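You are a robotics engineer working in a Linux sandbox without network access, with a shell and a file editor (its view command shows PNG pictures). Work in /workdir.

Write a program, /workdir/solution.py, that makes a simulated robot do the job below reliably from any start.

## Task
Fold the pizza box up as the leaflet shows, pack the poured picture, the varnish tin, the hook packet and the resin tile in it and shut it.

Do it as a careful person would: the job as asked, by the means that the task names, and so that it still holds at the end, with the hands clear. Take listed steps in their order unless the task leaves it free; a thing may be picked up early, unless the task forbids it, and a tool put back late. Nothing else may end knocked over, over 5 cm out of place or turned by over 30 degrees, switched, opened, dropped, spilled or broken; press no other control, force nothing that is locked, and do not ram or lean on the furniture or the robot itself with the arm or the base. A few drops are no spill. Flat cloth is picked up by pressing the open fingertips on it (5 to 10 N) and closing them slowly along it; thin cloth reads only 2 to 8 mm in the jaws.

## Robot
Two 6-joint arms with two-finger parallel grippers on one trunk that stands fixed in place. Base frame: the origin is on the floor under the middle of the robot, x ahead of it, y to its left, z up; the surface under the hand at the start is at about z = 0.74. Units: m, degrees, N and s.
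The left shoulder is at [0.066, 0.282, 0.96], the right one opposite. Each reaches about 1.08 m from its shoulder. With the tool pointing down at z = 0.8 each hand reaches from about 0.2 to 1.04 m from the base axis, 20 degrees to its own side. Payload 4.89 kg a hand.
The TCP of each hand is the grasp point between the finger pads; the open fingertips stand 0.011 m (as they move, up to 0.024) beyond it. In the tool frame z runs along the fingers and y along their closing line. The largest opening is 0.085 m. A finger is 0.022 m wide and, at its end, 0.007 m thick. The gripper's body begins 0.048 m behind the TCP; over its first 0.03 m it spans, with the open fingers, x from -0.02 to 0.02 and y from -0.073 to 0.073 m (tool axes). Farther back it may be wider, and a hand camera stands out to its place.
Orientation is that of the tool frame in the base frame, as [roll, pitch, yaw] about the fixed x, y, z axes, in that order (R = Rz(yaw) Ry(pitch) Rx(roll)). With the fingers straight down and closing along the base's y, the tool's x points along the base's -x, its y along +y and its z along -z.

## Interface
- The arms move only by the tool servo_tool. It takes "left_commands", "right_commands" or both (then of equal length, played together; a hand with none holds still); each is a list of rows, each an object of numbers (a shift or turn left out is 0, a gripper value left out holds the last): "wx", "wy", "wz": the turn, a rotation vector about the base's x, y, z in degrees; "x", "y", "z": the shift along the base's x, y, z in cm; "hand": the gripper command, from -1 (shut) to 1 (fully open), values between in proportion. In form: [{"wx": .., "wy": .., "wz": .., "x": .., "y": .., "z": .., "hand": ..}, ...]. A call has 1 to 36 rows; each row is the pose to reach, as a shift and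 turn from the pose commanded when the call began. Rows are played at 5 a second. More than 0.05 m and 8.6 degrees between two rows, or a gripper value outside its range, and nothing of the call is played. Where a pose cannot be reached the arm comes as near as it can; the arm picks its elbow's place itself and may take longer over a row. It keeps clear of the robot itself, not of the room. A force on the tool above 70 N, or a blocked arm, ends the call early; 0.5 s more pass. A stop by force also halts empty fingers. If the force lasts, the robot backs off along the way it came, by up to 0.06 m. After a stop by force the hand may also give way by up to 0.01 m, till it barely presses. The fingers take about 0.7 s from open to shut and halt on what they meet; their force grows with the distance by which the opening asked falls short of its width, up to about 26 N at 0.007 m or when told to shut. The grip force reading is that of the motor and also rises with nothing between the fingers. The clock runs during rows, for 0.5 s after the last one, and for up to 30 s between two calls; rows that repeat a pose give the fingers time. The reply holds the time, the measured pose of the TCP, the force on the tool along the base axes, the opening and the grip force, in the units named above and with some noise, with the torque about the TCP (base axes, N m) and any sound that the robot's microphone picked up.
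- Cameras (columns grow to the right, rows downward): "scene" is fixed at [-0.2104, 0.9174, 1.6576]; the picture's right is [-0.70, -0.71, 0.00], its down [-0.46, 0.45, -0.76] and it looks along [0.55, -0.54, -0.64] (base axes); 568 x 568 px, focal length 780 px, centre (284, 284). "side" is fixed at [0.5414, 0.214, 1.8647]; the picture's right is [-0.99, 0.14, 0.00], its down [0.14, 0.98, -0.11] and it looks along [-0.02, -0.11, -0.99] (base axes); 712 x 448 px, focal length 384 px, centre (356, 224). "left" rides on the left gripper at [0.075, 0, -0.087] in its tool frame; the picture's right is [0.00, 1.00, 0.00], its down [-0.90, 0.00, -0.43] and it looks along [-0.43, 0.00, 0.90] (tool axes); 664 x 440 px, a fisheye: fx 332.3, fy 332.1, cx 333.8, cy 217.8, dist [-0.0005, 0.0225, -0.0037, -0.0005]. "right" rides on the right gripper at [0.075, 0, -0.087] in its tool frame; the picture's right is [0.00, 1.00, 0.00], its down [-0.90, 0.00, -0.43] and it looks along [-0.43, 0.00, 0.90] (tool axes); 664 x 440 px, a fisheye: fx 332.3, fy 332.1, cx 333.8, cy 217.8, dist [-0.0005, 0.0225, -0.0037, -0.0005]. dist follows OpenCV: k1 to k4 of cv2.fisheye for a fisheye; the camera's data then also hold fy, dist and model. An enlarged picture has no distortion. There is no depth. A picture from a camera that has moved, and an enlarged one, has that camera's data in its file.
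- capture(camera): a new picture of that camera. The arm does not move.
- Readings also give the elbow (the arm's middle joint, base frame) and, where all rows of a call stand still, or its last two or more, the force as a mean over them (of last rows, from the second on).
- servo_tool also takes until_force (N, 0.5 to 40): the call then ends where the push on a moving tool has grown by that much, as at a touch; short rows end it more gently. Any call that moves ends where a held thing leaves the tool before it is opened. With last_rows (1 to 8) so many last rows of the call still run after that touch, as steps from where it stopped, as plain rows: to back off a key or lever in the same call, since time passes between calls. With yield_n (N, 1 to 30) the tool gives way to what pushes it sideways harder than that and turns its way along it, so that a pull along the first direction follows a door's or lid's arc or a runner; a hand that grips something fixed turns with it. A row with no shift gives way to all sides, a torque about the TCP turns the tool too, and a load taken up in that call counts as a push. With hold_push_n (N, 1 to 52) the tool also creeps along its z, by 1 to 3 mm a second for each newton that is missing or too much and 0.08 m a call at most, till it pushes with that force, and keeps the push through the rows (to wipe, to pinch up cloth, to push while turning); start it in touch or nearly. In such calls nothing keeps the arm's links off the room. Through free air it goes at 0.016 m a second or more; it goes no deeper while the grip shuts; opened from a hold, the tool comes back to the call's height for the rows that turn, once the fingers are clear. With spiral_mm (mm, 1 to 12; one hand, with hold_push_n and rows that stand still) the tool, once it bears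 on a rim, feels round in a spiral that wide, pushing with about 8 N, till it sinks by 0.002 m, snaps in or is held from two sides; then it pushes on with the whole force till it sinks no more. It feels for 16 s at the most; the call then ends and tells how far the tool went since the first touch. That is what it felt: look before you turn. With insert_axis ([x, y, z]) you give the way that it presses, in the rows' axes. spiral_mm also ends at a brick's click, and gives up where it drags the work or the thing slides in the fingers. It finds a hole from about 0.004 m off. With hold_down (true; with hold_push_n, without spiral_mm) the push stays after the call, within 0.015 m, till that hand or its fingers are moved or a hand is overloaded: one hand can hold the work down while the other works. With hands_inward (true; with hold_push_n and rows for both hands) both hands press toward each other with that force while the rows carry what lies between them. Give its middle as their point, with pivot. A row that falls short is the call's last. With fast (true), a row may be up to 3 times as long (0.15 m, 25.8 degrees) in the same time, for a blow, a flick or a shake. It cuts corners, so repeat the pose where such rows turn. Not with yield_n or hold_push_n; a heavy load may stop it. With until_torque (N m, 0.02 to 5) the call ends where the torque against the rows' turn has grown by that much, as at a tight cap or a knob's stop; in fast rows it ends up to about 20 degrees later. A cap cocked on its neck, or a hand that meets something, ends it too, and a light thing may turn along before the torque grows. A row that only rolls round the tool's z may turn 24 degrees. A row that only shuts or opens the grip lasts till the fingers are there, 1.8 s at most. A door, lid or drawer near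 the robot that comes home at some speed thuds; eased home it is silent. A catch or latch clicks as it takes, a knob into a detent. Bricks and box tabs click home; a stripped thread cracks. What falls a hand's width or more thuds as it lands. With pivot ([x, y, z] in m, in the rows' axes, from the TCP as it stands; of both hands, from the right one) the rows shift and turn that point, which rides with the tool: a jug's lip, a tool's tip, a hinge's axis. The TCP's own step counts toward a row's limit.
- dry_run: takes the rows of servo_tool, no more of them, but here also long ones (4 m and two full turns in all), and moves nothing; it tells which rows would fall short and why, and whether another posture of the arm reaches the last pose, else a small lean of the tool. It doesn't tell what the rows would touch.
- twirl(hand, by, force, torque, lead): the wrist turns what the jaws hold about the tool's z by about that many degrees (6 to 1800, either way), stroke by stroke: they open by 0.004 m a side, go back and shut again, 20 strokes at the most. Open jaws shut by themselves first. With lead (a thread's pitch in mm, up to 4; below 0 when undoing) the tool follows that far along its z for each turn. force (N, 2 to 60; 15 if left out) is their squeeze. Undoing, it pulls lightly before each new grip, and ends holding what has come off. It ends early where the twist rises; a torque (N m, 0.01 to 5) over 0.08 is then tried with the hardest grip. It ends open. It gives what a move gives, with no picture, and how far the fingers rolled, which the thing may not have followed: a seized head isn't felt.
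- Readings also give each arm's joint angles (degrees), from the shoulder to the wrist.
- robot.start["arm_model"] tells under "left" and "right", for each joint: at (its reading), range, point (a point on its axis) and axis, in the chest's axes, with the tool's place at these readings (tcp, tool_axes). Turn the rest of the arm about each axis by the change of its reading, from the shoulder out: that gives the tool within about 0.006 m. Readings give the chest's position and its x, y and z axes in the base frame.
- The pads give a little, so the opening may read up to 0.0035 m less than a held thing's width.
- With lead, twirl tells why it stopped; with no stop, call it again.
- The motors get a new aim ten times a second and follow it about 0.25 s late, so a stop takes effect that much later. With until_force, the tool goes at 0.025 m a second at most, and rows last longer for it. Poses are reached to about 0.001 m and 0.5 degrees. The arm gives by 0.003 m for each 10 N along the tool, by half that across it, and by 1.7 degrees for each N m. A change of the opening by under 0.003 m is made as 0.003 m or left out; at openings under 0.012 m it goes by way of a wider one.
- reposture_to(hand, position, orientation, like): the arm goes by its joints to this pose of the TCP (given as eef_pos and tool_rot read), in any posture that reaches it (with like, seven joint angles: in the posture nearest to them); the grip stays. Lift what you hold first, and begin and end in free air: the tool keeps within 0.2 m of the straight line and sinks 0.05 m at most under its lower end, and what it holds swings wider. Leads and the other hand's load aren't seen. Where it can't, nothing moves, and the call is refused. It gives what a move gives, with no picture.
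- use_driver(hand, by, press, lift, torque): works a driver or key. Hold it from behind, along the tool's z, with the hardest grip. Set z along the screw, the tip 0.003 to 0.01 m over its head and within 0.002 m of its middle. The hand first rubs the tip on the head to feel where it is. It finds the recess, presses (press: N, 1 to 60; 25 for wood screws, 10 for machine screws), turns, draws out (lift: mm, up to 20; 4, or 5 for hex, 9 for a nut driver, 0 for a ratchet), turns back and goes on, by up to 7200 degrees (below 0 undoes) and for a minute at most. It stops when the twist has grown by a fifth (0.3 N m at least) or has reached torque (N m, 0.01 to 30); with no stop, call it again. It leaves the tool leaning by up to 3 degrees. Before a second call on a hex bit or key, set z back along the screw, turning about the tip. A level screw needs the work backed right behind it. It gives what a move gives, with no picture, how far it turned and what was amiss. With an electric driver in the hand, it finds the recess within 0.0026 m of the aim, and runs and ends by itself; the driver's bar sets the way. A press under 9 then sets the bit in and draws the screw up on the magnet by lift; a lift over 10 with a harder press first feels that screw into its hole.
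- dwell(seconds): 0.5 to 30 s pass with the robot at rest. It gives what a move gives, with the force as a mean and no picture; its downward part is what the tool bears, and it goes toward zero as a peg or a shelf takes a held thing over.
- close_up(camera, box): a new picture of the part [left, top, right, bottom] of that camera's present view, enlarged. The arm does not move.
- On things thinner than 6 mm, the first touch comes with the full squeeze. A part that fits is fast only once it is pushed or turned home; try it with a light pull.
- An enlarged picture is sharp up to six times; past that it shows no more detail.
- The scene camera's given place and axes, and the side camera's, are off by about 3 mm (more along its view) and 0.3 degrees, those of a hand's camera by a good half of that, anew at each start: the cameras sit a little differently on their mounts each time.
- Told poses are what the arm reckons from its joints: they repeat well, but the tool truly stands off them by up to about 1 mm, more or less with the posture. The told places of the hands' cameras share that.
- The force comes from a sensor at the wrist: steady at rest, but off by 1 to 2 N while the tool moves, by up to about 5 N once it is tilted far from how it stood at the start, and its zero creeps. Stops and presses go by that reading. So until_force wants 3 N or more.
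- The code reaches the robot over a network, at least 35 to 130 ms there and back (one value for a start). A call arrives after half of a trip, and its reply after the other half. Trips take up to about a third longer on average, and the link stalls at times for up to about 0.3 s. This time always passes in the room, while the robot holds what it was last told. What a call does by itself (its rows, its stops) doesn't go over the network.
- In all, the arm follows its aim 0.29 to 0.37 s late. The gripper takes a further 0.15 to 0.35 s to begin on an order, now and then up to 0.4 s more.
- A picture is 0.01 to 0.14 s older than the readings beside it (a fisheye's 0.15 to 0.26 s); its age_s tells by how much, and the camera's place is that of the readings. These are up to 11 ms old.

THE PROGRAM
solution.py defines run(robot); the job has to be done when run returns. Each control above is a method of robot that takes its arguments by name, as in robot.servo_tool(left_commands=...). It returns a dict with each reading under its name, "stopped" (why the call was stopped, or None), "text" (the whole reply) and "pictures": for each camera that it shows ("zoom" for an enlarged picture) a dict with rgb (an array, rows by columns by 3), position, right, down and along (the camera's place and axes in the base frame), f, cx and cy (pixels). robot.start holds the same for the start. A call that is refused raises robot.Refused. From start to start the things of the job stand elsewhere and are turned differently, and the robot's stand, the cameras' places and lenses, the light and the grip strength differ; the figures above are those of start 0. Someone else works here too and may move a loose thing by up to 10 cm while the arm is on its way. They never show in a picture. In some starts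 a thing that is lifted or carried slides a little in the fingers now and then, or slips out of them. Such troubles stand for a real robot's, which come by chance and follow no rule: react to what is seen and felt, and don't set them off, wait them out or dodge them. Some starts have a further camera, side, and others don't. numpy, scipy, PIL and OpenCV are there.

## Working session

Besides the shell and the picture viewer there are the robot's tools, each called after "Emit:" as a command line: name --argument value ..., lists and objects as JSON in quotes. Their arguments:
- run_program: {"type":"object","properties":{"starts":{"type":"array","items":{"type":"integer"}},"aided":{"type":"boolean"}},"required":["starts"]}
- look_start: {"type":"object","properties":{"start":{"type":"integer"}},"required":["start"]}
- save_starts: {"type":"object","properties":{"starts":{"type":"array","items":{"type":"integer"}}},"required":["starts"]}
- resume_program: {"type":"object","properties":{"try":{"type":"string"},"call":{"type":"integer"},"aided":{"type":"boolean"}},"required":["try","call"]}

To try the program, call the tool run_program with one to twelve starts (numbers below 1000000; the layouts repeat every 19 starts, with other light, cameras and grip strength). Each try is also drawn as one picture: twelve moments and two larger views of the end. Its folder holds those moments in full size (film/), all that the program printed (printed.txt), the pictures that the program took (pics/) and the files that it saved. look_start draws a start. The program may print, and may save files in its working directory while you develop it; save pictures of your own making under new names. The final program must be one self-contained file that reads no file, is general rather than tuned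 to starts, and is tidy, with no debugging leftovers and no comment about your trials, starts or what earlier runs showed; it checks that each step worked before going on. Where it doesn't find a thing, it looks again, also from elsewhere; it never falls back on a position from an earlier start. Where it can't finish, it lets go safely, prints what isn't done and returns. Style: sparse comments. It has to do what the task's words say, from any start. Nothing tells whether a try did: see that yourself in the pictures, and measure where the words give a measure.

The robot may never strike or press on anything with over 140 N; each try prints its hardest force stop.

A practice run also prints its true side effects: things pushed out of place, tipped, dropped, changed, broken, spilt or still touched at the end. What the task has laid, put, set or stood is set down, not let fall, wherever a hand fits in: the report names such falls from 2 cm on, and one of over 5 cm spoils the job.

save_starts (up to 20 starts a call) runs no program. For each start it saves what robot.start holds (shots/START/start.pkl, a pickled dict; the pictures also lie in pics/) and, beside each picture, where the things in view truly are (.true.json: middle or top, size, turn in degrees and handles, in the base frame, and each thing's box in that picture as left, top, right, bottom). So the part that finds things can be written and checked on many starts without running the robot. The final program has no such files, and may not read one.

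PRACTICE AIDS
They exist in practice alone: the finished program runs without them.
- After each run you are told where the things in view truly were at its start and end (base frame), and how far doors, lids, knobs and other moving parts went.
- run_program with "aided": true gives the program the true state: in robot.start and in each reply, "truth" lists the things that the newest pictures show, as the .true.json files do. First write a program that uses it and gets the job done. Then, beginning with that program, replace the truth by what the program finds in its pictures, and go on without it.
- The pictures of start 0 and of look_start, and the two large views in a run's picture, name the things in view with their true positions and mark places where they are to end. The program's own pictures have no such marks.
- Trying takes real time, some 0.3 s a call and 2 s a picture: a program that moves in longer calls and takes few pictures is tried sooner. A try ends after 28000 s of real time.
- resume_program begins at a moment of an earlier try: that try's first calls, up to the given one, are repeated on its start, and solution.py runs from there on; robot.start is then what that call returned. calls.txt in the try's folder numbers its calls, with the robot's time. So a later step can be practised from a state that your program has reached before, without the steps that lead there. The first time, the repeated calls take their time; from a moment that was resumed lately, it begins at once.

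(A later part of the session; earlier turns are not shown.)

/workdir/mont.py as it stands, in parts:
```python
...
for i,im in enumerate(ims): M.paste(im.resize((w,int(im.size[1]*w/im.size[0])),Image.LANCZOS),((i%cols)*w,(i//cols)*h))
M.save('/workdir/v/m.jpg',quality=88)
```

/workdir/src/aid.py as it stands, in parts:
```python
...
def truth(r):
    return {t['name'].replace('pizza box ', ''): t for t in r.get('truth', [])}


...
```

```bash
cd /workdir; ./L '*' fold_ears
```

```text
#### /workdir/runs/034_start0
== fold_ears
122 hold L[1 250 24]f[-3 1 24]w41 lfe=-44 ls=95 rfe=-45 box[-1 2]y0 
124 seen L[1 250 24]f[-3 1 24]w41 lfe=-44 ls=95 rfe=-45 box[-1 2]y0 
129 ear in F[104 -132 48]f[1 1 -0]w7 L[2 248 24]f[-3 1 24]w41 lfe=-23 ls=95 box[0 0]y0 
134 ear over F[70 -58 49]f[0 0 0]w7 L[2 248 24]f[-3 1 24]w41 lfe=147 ls=91 wt=1 box[0 0]y0 
150 seen L[2 248 24]f[-3 1 24]w41 lfe=86 rfe=-45 rs=95 wt=1 box[0 0]y0 
160 ear in F[-104 -132 48]f[-0 -0 -0]w5 L[2 248 24]f[-3 1 24]w41 rfe=-21 rs=94 wt=1 box[0 0]y0 
165 ear over F[-68 -58 48]f[0 1 0]w5 L[2 248 24]f[-3 1 24]w41 lfe=86 rfe=147 rs=91 wt=1 box[0 0]y0 
181 seen L[2 248 24]f[-3 1 24]w41 lfe=86 ls=90 rfe=87 wt=1 box[0 0]y0 
190 hold F[1 -159 25]f[-1 0 23]w42 L[0 250 111]f[-0 0 -0]w39 lfe=86 rfe=87 box[0 0]y0 
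192 seen F[1 -160 25]f[-2 0 25]w42 lbe=-44 lfe=86 rbe=-45 rfe=87 box[0 0]y0 
196 ear in F[1 -160 25]f[-1 0 25]w42 L[103 133 39]f[0 0 0]w7 lbe=-19 lfe=86 ls=90 rfe=87 box[0 0]y0 
202 ear over F[1 -160 25]f[-2 1 25]w42 L[68 60 40]f[-1 0 -0]w7 lbe=143 lfe=86 ls=88 rbe=-45 rfe=87 rs=90 box[0 0]y0 
218 seen F[1 -160 25]f[-2 0 25]w42 lbe=84 lfe=86 rbe=-45 rfe=87 box[0 0]y0 
228 ear in F[1 -160 25]f[-1 0 25]w42 L[-106 133 39]f[-0 -0 -0]w7 lfe=86 rbe=-21 rfe=87 rs=90 box[0 0]y0 
234 ear over F[1 -160 25]f[-1 0 25]w42 L[-71 59 40]f[0 1 -0]w7 lbe=84 lfe=86 ls=88 rbe=146 rfe=87 rs=89 box[0 0]y0 
249 seen F[1 -159 25]f[-1 1 25]w42 lbe=84 lfe=86 rbe=86 rfe=87 box[0 0]y0 
== fold_front
259 hold L[-1 55 24]f[-3 2 35]w43 lfe=86 ls=88 rfe=86 rs=89 box[0 0]y0 
263 seen L[-1 55 24]f[-3 2 34]w43 lfe=86 ls=88 rfe=86 rs=89 box[0 -1]y0 
273 pried F[-0 -152 88]f[0 -5 3]w41 L[-0 56 24]f[-3 3 35]w43 fw=27 iw=13 lfe=86 ls=88 rfe=86 rs=89 wt=14 box[1 1]y0 
279 under F[-1 -181 52]f[-2 -0 -0]w40 L[-0 56 24]f[-3 3 35]w43 fw=17 iw=2 lfe=86 ls=88 rfe=86 rs=89 wt=3 box[1 1]y0 
283 front up F[-1 -81 92]f[1 -5 -0]w41 L[-0 56 24]f[-3 3 35]w43 fw=91 iw=3 lfe=90 ls=88 rfe=90 rs=89 wt=6 box[1 1]y0 
288 seen L[-0 56 24]f[-3 2 34]w43 fw=44 iw=1 lfe=86 ls=88 rfe=87 rs=89 wt=1 box[1 1]y0 
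294 up F[-1 -134 83]f[-2 -2 0]w42 L[-1 55 24]f[-3 2 34]w43 fw=87 iw=3 lfe=89 ls=88 rfe=89 rs=89 wt=4 box[0 0]y0 
296 45 F[-0 -104 81]f[-3 -3 5]w43 L[-1 55 24]f[-2 2 34]w43 fw=91 iw=13 lfe=90 ls=88 rfe=90 rs=89 wt=30 box[0 0]y0 
298 85 F[-0 -90 68]f[-1 -2 5]w43 L[-1 55 24]f[-3 2 34]w43 fw=90 iw=12 lfe=90 ls=88 rfe=90 rs=89 wt=68 box[0 0]y0 
300 105 F[-0 -87 58]f[0 -1 5]w46 L[-1 55 24]f[-3 2 34]w43 fw=90 iw=11 lfe=90 ls=89 rfe=90 rs=89 wt=88 box[0 0]y0 
302 120 F[-0 -86 54]f[-1 1 7]w42 L[-1 55 24]f[-2 2 34]w43 fw=90 iw=13 lfe=90 ls=90 rfe=90 rs=90 wt=98 box[0 0]y0 
306 150 F[-0 -86 42]f[-0 3 5]w30 L[-1 55 24]f[-2 2 34]w43 fw=90 iw=45 lfe=90 ls=90 rfe=90 rs=90 wt=98 box[0 0]y0 
308 low F[0 -81 26]f[0 3 3]w37 L[-1 55 24]f[-3 2 34]w43 fw=90 iw=46 lfe=90 ls=90 rfe=90 rs=90 wt=97 box[0 0]y0 
319 pinched F[0 -95 27]f[4 -3 0]w9 L[-1 55 24]f[-2 2 34]w43 fw=90 iw=109 lfe=90 ls=90 rfe=90 rs=90 wt=71 box[0 -1]y0 
323 seen L[-1 55 24]f[-2 1 34]w43 fw=90 iw=101 lfe=90 ls=90 rfe=90 rs=90 wt=78 box[0 -1]y0 
329 seated F[0 -90 74]f[-4 2 19]w0 L[-1 56 24]f[-2 1 34]w43 fw=89 iw=88 lfe=90 ls=90 rfe=90 rs=90 wt=91 box[0 0]y0 ['heard: click, click']
332 seen L[-1 56 24]f[-2 1 34]w43 fw=89 iw=88 lfe=90 ls=90 rfe=90 rs=90 wt=91 box[0 0]y0 
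== crease_lid
347 hold F[2 169 24]f[-4 -1 50]w44  box[0 1]y0 
350 seen F[2 169 24]f[-4 -1 51]w44  box[0 1]y0 
357 under F[2 168 24]f[-1 -5 49]w45 L[-96 286 44]f[-4 4 -4]w41 rlw=44 box[0 0]y1 
360 over F[2 168 24]f[-1 -4 49]w45 L[-40 285 39]f[-1 -1 6]w41 rlw=153 box[0 0]y1 
373 seen F[2 168 24]f[-1 -4 49]w45 rlw=91 box[0 0]y1 
380 pried F[-1 168 24]f[-2 -3 49]w45 L[97 287 46]f[12 2 1]w42 llw=34 rlw=91 box[1 0]y-0 
384 under F[-1 169 24]f[-2 -3 49]w45 L[99 286 49]f[11 0 2]w42 llw=43 rlw=91 box[2 0]y-0 
388 over F[-1 169 24]f[-2 -3 49]w45 L[41 285 39]f[1 -0 6]w40 llw=152 rlw=91 box[2 0]y-0 
400 seen F[-1 169 24]f[-2 -3 49]w45 llw=91 rlw=91 box[2 1]y-0 
412 hold F[41 175 24]f[-5 -4 49]w44 llw=91 rlw=91 box[-1 -1]y0 
412 seen F[41 175 24]f[-5 -4 49]w44 llw=91 rlw=91 box[-1 -1]y0 
421 pried F[42 175 24]f[-4 -5 49]w44 L[-51 337 45]f[-4 18 6]w44 llw=91 lf=34 rlw=91 box[2 -1]y-1 
425 under F[42 175 24]f[-4 -5 49]w44 L[-50 336 46]f[-1 6 0]w42 llw=91 lf=50 rlw=91 box[2 -1]y-1 
428 over F[42 175 24]f[-4 -5 49]w44 L[-50 306 57]f[-2 4 2]w41 llw=91 lf=96 rlw=91 box[2 -1]y-1 
442 seen F[43 175 24]f[-4 -4 49]w44 llw=91 lf=56 rlw=91 box[2 -1]y-1 
== raise_lid
448 seen  llw=91 lf=56 box[0 -1]y0 
454 brace F[0 -106 74]f[-6 1 18]w0 llw=91 lf=56 box[0 0]y0 
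461 flap gripped F[0 -106 74]f[-6 1 19]w0 L[-0 350 39]f[-1 1 1]w3 llw=91 lf=59 rlw=91 box[0 0]y0 
465 lid up F[1 -106 74]f[-3 3 16]w0 lid=16 lf=44 rlw=91 box[0 0]y0 
477 lid free F[1 -106 74]f[-3 1 16]w0 lid=3 lf=56 rlw=91 box[1 0]y0 
484 seen  lf=56 box[1 -1]y0 
== pack
  item picture ('[88 -330 8]', -59, 0)
  item picture ('[88 -330 8]', -59, 0)
499 gripped picture F[87 -330 25]f[1 0 1]w50 lid=3 box[0 0]y0 
  held picture ('[-0 -0 16]', 0) w50
511 down F[-1 51 28]f[1 -0 1]w50 bw=32 box[0 1]y0 ['stopped in row 7 (left hand): the force on the tool changed by as much as was asked; the commanded pose now lies on the ']
516 seen  bw=32 lid=3 box[0 1]y0 
  item picture ('[-1 51 11]', 0, 0)
  item tin ('[203 -303 9]', 4, 0)
  item tin ('[203 -303 9]', 4, 0)
531 gripped tin F[203 -303 24]f[1 0 0]w45 lid=3 box[0 0]y0 
  held tin ('[0 -1 16]', 0) w45
542 down F[-49 -24 28]f[1 0 1]w45 bw=32 box[0 0]y0 ['stopped in row 7 (left hand): the force on the tool changed by as much as was asked; the commanded pose now lies on the ']
547 seen  bw=32 box[0 0]y0 
  item tin ('[-49 -23 12]', -15, 0)
  item hooks ('[222 348 9]', 149, 0)
  item hooks ('[222 348 9]', 149, 0)
568 gripped hooks L[222 349 23]f[0 0 0]w58 bw=32 lid=3 box[0 0]y0 
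  held hooks ('[1 0 14]', 1) w58
586 down L[1 -19 26]f[0 -0 1]w59 bw=32 box[0 0]y0 ['stopped in row 7 (right hand): the force on the tool changed by as much as was asked; the commanded pose now lies on the']
590 seen  bw=32 box[0 0]y0 
  item hooks ('[0 -19 12]', -180, 0)
  item tile ('[9 467 8]', 90, 0)
  item tile ('[9 467 8]', 90, 0)
611 gripped tile L[9 467 25]f[0 -0 -0]w42 bw=32 lid=3 box[0 0]y0 
  held tile ('[0 0 18]', 0) w42
628 down L[50 -24 28]f[1 0 0]w42 bw=32 box[0 0]y0 ['stopped in row 7 (right hand): the force on the tool changed by as much as was asked; the commanded pose now lies on the']
633 seen  bw=32 box[0 0]y0 
  item tile ('[50 -24 11]', 90, 0)
== shut
642 seen  lbe=85 lf=56 rbe=86 box[0 0]y0 
648 brace F[-0 -106 74]f[-6 1 20]w0 lbe=85 lf=56 rbe=86 box[0 -1]y0 
655 135 F[0 -106 74]f[-6 1 20]w0 llw=91 lid=44 lf=56 rlw=91 box[0 -1]y0 
658 150 F[0 -106 74]f[-6 1 19]w0 L[0 70 76]f[1 2 2]w85 bw=90 lbe=90 lid=58 lf=56 rbe=90 box[0 -1]y0 
662 165 F[-0 -146 92]f[-1 -0 -0]w0 L[0 65 64]f[-0 2 1]w85 bw=90 lbe=90 lid=73 lf=56 rbe=90 box[0 -2]y0 
665 pushed F[-0 -102 90]f[-1 -4 0]w0 L[1 66 68]f[-2 5 10]w86 bw=85 lbe=89 lid=74 lf=96 rbe=89 box[0 -2]y0 
667 down 168 F[-0 -104 82]f[-0 -4 1]w0 L[1 64 67]f[-4 4 12]w86 bw=86 lbe=89 lid=76 lf=96 rbe=89 box[0 -2]y0 
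669 down 171.5 F[-1 -103 76]f[-2 -2 0]w0 L[1 62 62]f[-1 3 5]w86 bw=86 lbe=89 lid=81 lf=101 rbe=89 box[0 -2]y0 
674 home 0.062 F[0 -76 113]f[-4 -2 7]w0 L[1 62 62]f[-1 2 3]w86 bw=86 lbe=89 llw=90 lid=82 lf=88 rbe=89 rlw=90 box[1 -2]y0 ['stopped in row 9 (left hand): the force on the tool passed its limit at 78 N
676 home 0.055 F[1 -76 113]f[-3 -1 7]w0 L[1 62 62]f[-1 2 3]w86 bw=86 lbe=89 llw=90 lid=82 lf=88 rbe=89 rlw=90 box[1 -2]y0 ['stopped in row 8 (left hand): the force on the tool passed its limit at 82 N
694 seen  llw=90 lid=82 lf=88 rlw=90 box[1 -2]y0 
#### /workdir/runs/034_start10
== fold_ears
159 hold L[1 250 25]f[-3 1 24]w42 lfe=-44 ls=95 rfe=-45 box[-1 0]y-0 
161 seen L[1 250 25]f[-3 1 24]w42 lfe=-44 ls=95 rfe=-45 box[-1 0]y-0 
166 ear in F[104 -132 49]f[0 -1 -1]w5 L[1 250 25]f[-3 1 24]w42 lfe=-21 ls=94 box[0 0]y-0 
172 ear over F[70 -58 48]f[-1 -0 0]w6 L[1 250 25]f[-3 1 24]w42 lfe=147 ls=89 box[0 0]y-0 
188 seen L[1 250 25]f[-3 1 25]w42 lfe=86 rfe=-45 rs=96 box[0 0]y-0 
201 ear in F[-104 -132 49]f[-0 0 -0]w6 L[1 250 25]f[-3 1 24]w42 rfe=-22 rs=96 box[0 0]y-0 
206 ear over F[-70 -58 49]f[1 -0 0]w6 L[1 250 25]f[-3 0 25]w42 lfe=86 rfe=146 rs=90 wt=1 box[0 0]y-0 
223 seen L[1 250 25]f[-3 1 25]w42 lfe=86 rfe=86 rs=90 wt=1 box[0 0]y-0 
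235 hold F[-0 -160 25]f[-2 -1 25]w42 L[0 250 120]f[0 0 -0]w40 lfe=86 rfe=86 box[0 0]y-0 
237 seen F[-0 -160 25]f[-3 -0 25]w42 lbe=-45 lfe=86 rbe=-45 rfe=86 rs=90 box[0 0]y-0 
242 ear in F[-1 -160 25]f[-2 -0 25]w42 L[103 132 49]f[0 -0 -0]w6 lbe=-18 lfe=86 ls=89 rfe=86 box[0 0]y-0 
248 ear over F[-1 -160 25]f[-2 -0 25]w42 L[69 59 48]f[-0 1 -0]w6 lbe=144 lfe=86 ls=87 rbe=-45 rfe=86 rs=90 box[0 0]y-0 
264 seen F[-1 -160 25]f[-2 -0 24]w42 lbe=85 lfe=86 rbe=-45 rfe=86 rs=90 box[0 0]y-0 
275 ear in F[-1 -160 25]f[-2 -0 24]w42 L[-105 132 49]f[-0 0 0]w7 lfe=86 rbe=-21 rfe=86 rs=90 box[0 0]y-0 
281 ear over F[-1 -160 25]f[-2 -0 24]w42 L[-71 58 49]f[0 1 0]w7 lbe=85 lfe=86 ls=87 rbe=146 rfe=86 rs=88 box[0 0]y-0 
298 seen F[-1 -160 25]f[-2 -1 25]w42 lbe=85 lfe=86 rbe=86 rfe=86 rs=88 box[0 0]y-0 
== fold_front
309 hold L[1 55 24]f[-4 3 34]w42 lfe=86 ls=87 rfe=86 rs=88 box[0 0]y-0 
314 seen L[1 55 24]f[-4 2 34]w42 lfe=86 ls=87 rfe=86 rs=88 box[0 0]y-0 
324 pried F[-0 -150 87]f[0 -0 -0]w40 L[1 55 24]f[-3 3 34]w42 fw=4 iw=-1 lfe=86 ls=87 rfe=86 rs=88 wt=-2 box[0 0]y-1 
330 under F[-1 -181 52]f[1 -1 1]w41 L[1 55 24]f[-3 3 34]w42 fw=16 iw=3 lfe=86 ls=87 rfe=86 rs=88 wt=4 box[0 0]y-1 
335 front up F[-0 -81 92]f[2 -5 1]w41 L[1 55 24]f[-4 3 34]w42 fw=90 iw=3 lfe=90 ls=87 rfe=90 rs=88 wt=5 box[0 0]y-1 
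340 seen L[1 55 24]f[-3 3 34]w42 fw=44 iw=1 lfe=86 ls=87 rfe=86 rs=88 wt=1 box[1 -0]y0 
346 up F[-0 -134 83]f[0 -2 2]w42 L[-1 55 24]f[-3 4 34]w42 fw=86 iw=3 lfe=89 ls=87 rfe=89 rs=88 wt=3 box[0 0]y0 
348 45 F[0 -104 81]f[-1 -4 6]w43 L[-1 55 24]f[-3 3 34]w42 fw=91 iw=13 lfe=90 ls=87 rfe=90 rs=88 wt=29 box[0 0]y0 
350 85 F[0 -91 67]f[2 -2 6]w43 L[-1 55 24]f[-3 3 34]w43 fw=91 iw=12 lfe=93 ls=87 rfe=90 rs=88 wt=69 box[0 0]y0 
353 105 F[0 -88 58]f[1 -1 5]w45 L[-1 55 24]f[-3 4 34]w42 fw=90 iw=11 lfe=93 ls=89 rfe=90 rs=89 wt=89 box[0 0]y0 
355 120 F[0 -86 55]f[0 -1 7]w40 L[-1 55 24]f[-3 3 34]w42 fw=91 iw=14 lfe=92 ls=90 rfe=90 rs=90 wt=98 box[0 0]y0 
358 150 F[1 -85 43]f[1 2 5]w30 L[-1 55 24]f[-3 3 34]w42 fw=90 iw=44 lfe=90 ls=90 rfe=90 rs=90 wt=98 box[0 0]y0 
360 low F[-0 -80 26]f[0 2 2]w37 L[-1 55 24]f[-3 3 34]w42 fw=90 iw=46 lfe=90 ls=90 rfe=90 rs=90 wt=98 box[0 0]y0 
372 pinched F[0 -94 28]f[2 -2 1]w9 L[-1 54 24]f[-2 2 34]w43 fw=90 iw=109 lfe=90 ls=90 rfe=90 rs=90 wt=71 box[0 0]y0 
378 seen L[-1 54 24]f[-2 1 34]w43 fw=90 iw=101 lfe=90 ls=90 rfe=90 rs=90 wt=78 box[0 0]y0 
385 seated F[-0 -89 74]f[-5 0 20]w0 L[-1 54 24]f[-2 -0 34]w43 fw=90 iw=86 lfe=90 ls=90 rfe=90 rs=90 wt=93 box[0 0]y0 ['heard: click, click']
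388 seen L[-0 54 24]f[-3 0 36]w43 fw=89 iw=86 lfe=90 ls=90 rfe=90 rs=90 wt=93 box[0 0]y0 
== crease_lid
403 hold F[1 168 24]f[-5 -3 50]w44  box[-1 0]y0 
406 seen F[1 168 24]f[-6 -3 49]w45  box[-1 0]y0 
414 under F[4 168 24]f[-3 -4 48]w44 L[-96 286 44]f[-5 2 -4]w41 rlw=43 box[1 -0]y1 
418 over F[4 168 24]f[-2 -4 47]w44 L[-40 285 39]f[-1 0 6]w41 rlw=151 box[1 -0]y1 
430 seen F[4 168 23]f[-2 -3 48]w44 rlw=90 box[1 -0]y1 
438 pried F[-1 169 23]f[-3 -3 49]w45 L[97 287 46]f[13 3 1]w42 llw=34 rlw=90 box[1 0]y-1 
443 under F[-1 169 23]f[-3 -3 49]w45 L[97 286 48]f[10 -1 1]w41 llw=46 rlw=90 box[2 0]y-1 
446 over F[-0 169 24]f[-3 -3 48]w45 L[41 285 40]f[1 -0 5]w40 llw=152 rlw=90 box[2 0]y-1 
459 seen F[-0 169 24]f[-3 -3 48]w45 llw=91 rlw=90 box[2 0]y-1 
471 hold F[40 175 24]f[-6 -5 49]w44 llw=91 rlw=90 box[-1 0]y0 
471 seen F[40 175 24]f[-6 -5 49]w44 llw=91 rlw=90 box[-1 0]y0 
481 pried F[41 174 24]f[-6 -7 50]w44 L[-50 338 46]f[-6 19 7]w43 llw=91 lf=34 rlw=90 box[1 -1]y-1 
486 under F[41 174 24]f[-6 -7 50]w44 L[-50 335 45]f[1 4 -2]w40 llw=91 lf=51 rlw=90 box[2 -1]y-1 
489 over F[41 174 24]f[-6 -6 50]w44 L[-50 306 57]f[-2 4 1]w40 llw=91 lf=97 rlw=90 box[2 -1]y-1 
503 seen F[41 174 24]f[-6 -6 50]w45 llw=91 lf=56 rlw=90 box[2 -1]y-1 
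== raise_lid
509 seen  llw=91 lf=56 rlw=90 box[-1 -1]y-0 
515 brace F[-0 -105 74]f[-4 1 15]w0 llw=91 lf=56 rlw=90 box[0 0]y-0 
523 flap gripped F[0 -105 74]f[-2 1 15]w0 L[-1 349 39]f[-1 0 0]w3 llw=91 lf=60 rlw=90 box[0 0]y-0 
527 lid up F[1 -106 74]f[0 1 14]w0 L[0 71 261]f[4 2 2]w3 llw=91 lid=17 lf=44 rlw=90 box[1 -1]y-0 
540 lid free F[1 -106 74]f[1 0 14]w0 llw=91 lid=4 lf=56 rlw=90 box[1 -1]y-0 
546 seen  bw=31 lf=56 box[1 -1]y1 
== pack
  item picture ('[209 -292 8]', 0, 0)
  item picture ('[209 -292 8]', 0, 0)
562 gripped picture F[209 -292 24]f[-0 0 1]w50 lid=4 box[0 0]y0 
  held picture ('[-0 0 16]', 0) w50
575 down F[-0 51 27]f[-0 -0 2]w50 bw=31 box[0 0]y0 ['stopped in row 7 (left hand): the force on the tool changed by as much as was asked; the commanded pose now lies on the ']
580 seen  bw=31 lid=4 box[0 0]y0 
  item picture ('[0 51 11]', 0, 0)
  item tin ('[9 -293 9]', 76, 0)
  item tin ('[9 -293 9]', 76, 0)
596 gripped tin F[9 -293 25]f[0 0 1]w45 lid=4 box[0 0]y0 
  held tin ('[0 -0 16]', 0) w45
608 down F[-49 -24 28]f[1 0 2]w45 bw=31 box[0 0]y0 ['stopped in row 7 (left hand): the force on the tool changed by as much as was asked; the commanded pose now lies on the ']
613 seen  bw=31 box[0 0]y0 
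  item tin ('[-49 -24 12]', 75, 0)
  item hooks ('[246 532 9]', 71, 0)
  item hooks ('[246 532 9]', 71, 0)
633 gripped hooks L[246 532 22]f[-2 1 4]w59 lid=4 box[0 0]y0 
  held hooks ('[0 0 17]', 0) w59
650 down L[1 -19 30]f[-0 1 1]w59 bw=31 box[0 0]y0 ['stopped in row 4 (right hand): the force on the tool changed by as much as was asked; the commanded pose now lies on the']
655 seen  bw=31 box[0 0]y0 
  item hooks ('[2 -19 12]', 0, 0)
  item tile ('[59 525 8]', 157, 0)
  item tile ('[59 525 8]', 157, 0)
678 gripped tile L[59 525 25]f[-1 1 0]w42 lid=4 box[0 0]y0 
  held tile ('[-0 -0 18]', 0) w42
698 down L[50 -24 28]f[-0 0 1]w42 bw=31 box[0 0]y0 ['stopped in row 7 (right hand): the force on the tool changed by as much as was asked; the commanded pose now lies on the']
703 seen  bw=31 box[0 0]y0 
  item tile ('[51 -24 11]', -180, 0)
== shut
713 seen  bw=31 lbe=85 lf=56 rbe=86 box[0 0]y0 
719 brace F[-0 -105 74]f[-4 1 16]w0 lbe=85 lf=56 rbe=86 box[0 0]y0 
727 135 F[-0 -105 74]f[-3 1 16]w0 llw=91 lid=44 lf=56 rlw=90 box[-0 -1]y0 
730 150 F[-0 -105 74]f[-3 1 16]w0 L[-0 70 76]f[-1 1 1]w85 bw=90 lbe=90 lid=58 lf=56 rbe=90 box[-0 -1]y0 
734 165 F[-0 -146 93]f[1 -0 2]w0 L[-0 66 64]f[-0 2 1]w85 bw=90 lbe=90 lid=73 lf=56 rbe=90 box[-0 -2]y0 
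737 pushed F[-0 -102 91]f[0 -4 2]w0 L[-0 66 68]f[-3 3 9]w86 bw=85 lbe=89 lid=74 lf=96 rbe=89 box[1 -2]y0 
739 down 168 F[-0 -103 83]f[1 -3 3]w0 L[0 65 67]f[-2 3 10]w86 bw=86 lbe=89 lid=76 lf=97 rbe=89 box[1 -2]y-1 
741 down 171.5 F[0 -103 76]f[1 -3 2]w0 L[-0 63 61]f[-1 2 4]w86 bw=86 lbe=89 lid=82 lf=98 rbe=89 box[1 -0]y-1 
746 home 0.062 F[-0 -75 85]f[1 -1 3]w0 L[-0 62 60]f[-1 0 0]w85 bw=87 lbe=89 lid=90 lf=89 rbe=89 box[0 0]y-1 
748 home 0.055 F[-0 -75 78]f[0 -0 2]w0 L[-0 62 60]f[-1 1 0]w85 bw=87 lbe=89 lid=92 lf=87 rbe=89 box[0 0]y-1 
766 seen  bw=87 llw=90 lid=92 lf=87 rlw=89 box[0 0]y-1 
```

```bash
cd /workdir
tail -22 runs/034_start0/calls.txt | cut -c1-260; ls runs/034_start0 runs/034_start0/film; grep "stopped in row" runs/034_start0/log.txt | tail -2
```

```text
372 642.3 s capture
373 645.2 s servo_tool
374 647.8 s servo_tool
375 651.5 s servo_tool
376 655.3 s servo_tool
377 658.3 s servo_tool
378 660.7 s servo_tool
379 662.5 s servo_tool
380 665.4 s servo_tool
381 667.2 s servo_tool
382 668.9 s servo_tool
383 671.7 s servo_tool
384 674.1 s servo_tool
385 676.1 s servo_tool
386 679.0 s servo_tool
387 685.6 s dwell
388 688.3 s servo_tool
389 691.9 s servo_tool
390 693.8 s servo_tool
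391 693.9 s capture
392 694.0 s capture
393 694.1 s capture
runs/034_start0:
calls.txt
data.pkl
film
film.png
log.txt
pics
printed.txt
solution.py

runs/034_start0/film:
00_0s.png
01_19s.png
02_54s.png
03_85s.png
04_114s.png
05_172s.png
06_214s.png
07_305s.png
08_380s.png
09_472s.png
10_655s.png
11_694s.png
674 home 0.062 F[0 -76 113]f[-4 -2 7]w0 L[1 62 62]f[-1 2 3]w86 bw=86 lbe=89 llw=90 lid=82 lf=88 rbe=89 rlw=90 box[1 -2]y0 ['stopped in row 9 (left hand): the force on the tool passed its limit at 78 N (the readings are from after the stop); the']
676 home 0.055 F[1 -76 113]f[-3 -1 7]w0 L[1 62 62]f[-1 2 3]w86 bw=86 lbe=89 llw=90 lid=82 lf=88 rbe=89 rlw=90 box[1 -2]y0 ['stopped in row 8 (left hand): the force on the tool passed its limit at 82 N (the readings are from after the stop); the']
```

View /workdir/runs/034_start0/film.png

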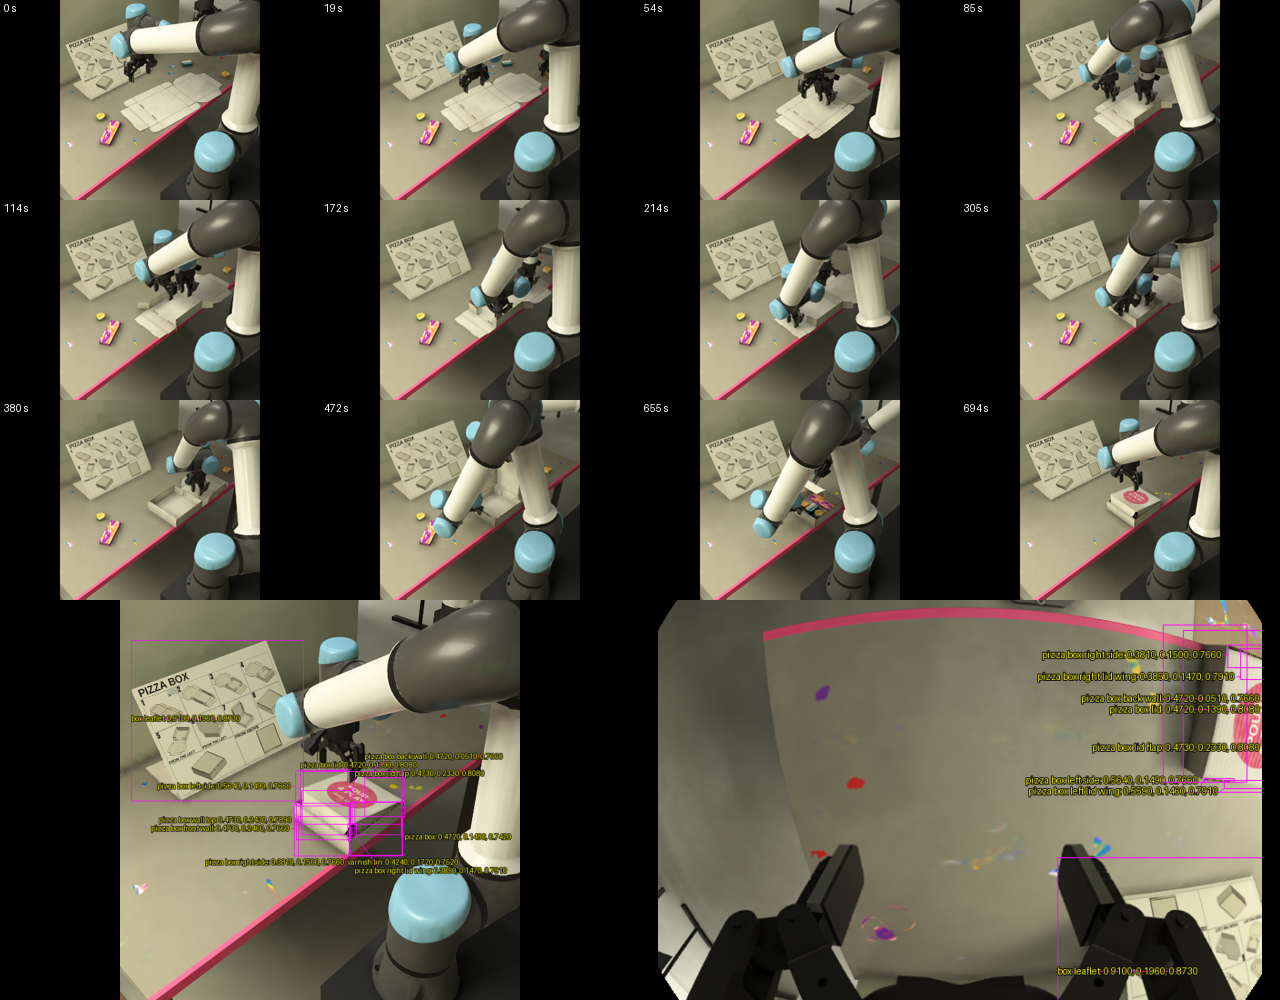

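```bash
cd /workdir && cat > ds.py <<'E'
import pickle,cv2,glob,numpy as np
def load(run,decode=True):
    out=[]
    with open(run+'/data.pkl','rb') as f:
        while True:
            try: d=pickle.load(f)
            except EOFError: break
            out+= d if isinstance(d,list) else [d]
    for e in out:
        if decode: e['cam']['rgb']=cv2.imdecode(e['cam']['rgb'],cv2.IMREAD_COLOR)
        if isinstance(e['truth'],list): e['truth']={t['name'].replace('pizza box ',''):t for t in e['truth']}
    return out
def save(im,name='m.jpg'): cv2.imwrite('/workdir/v/'+name,np.ascontiguousarray(im[...,::-1]),[cv2.IMWRITE_JPEG_QUALITY,88])
def grid(ims,cols,w=498,labels=None):
    ims=[cv2.resize(i,(w,int(round(i.shape[0]*w/i.shape[1]))),interpolation=cv2.INTER_AREA) for i in ims]
    for i,l in zip(ims,labels or []): cv2.putText(i,str(l),(5,18),0,0.55,(255,0,0),2)
    ims+=[ims[0]*0]*(-len(ims)%cols)
    return np.vstack([np.hstack(ims[i:i+cols]) for i in range(0,len(ims),cols)])
E
python3 -c "
from ds import *
d=load('runs/034_start10')
e=[(i,x) for i,x in enumerate(d) if x['stage'] in('fold_sides','fold_ears','fold_front')]
save(grid([x['cam']['rgb'] for i,x in e],4,440,[f\"{i} {x['stage']} {x['hand']}\" for i,x in e]))
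e=[(i,x) for i,x in enumerate(d) if x['stage'] in('crease_lid','raise_lid','shut') or (x['stage']=='pack' and x['tag'] in('box',))]
save(grid([x['cam']['rgb'] for i,x in e],4,440,[f\"{i} {x['stage']} {x['hand']}\" for i,x in e]),'m2.jpg')
"
```

```text
(no output)
```

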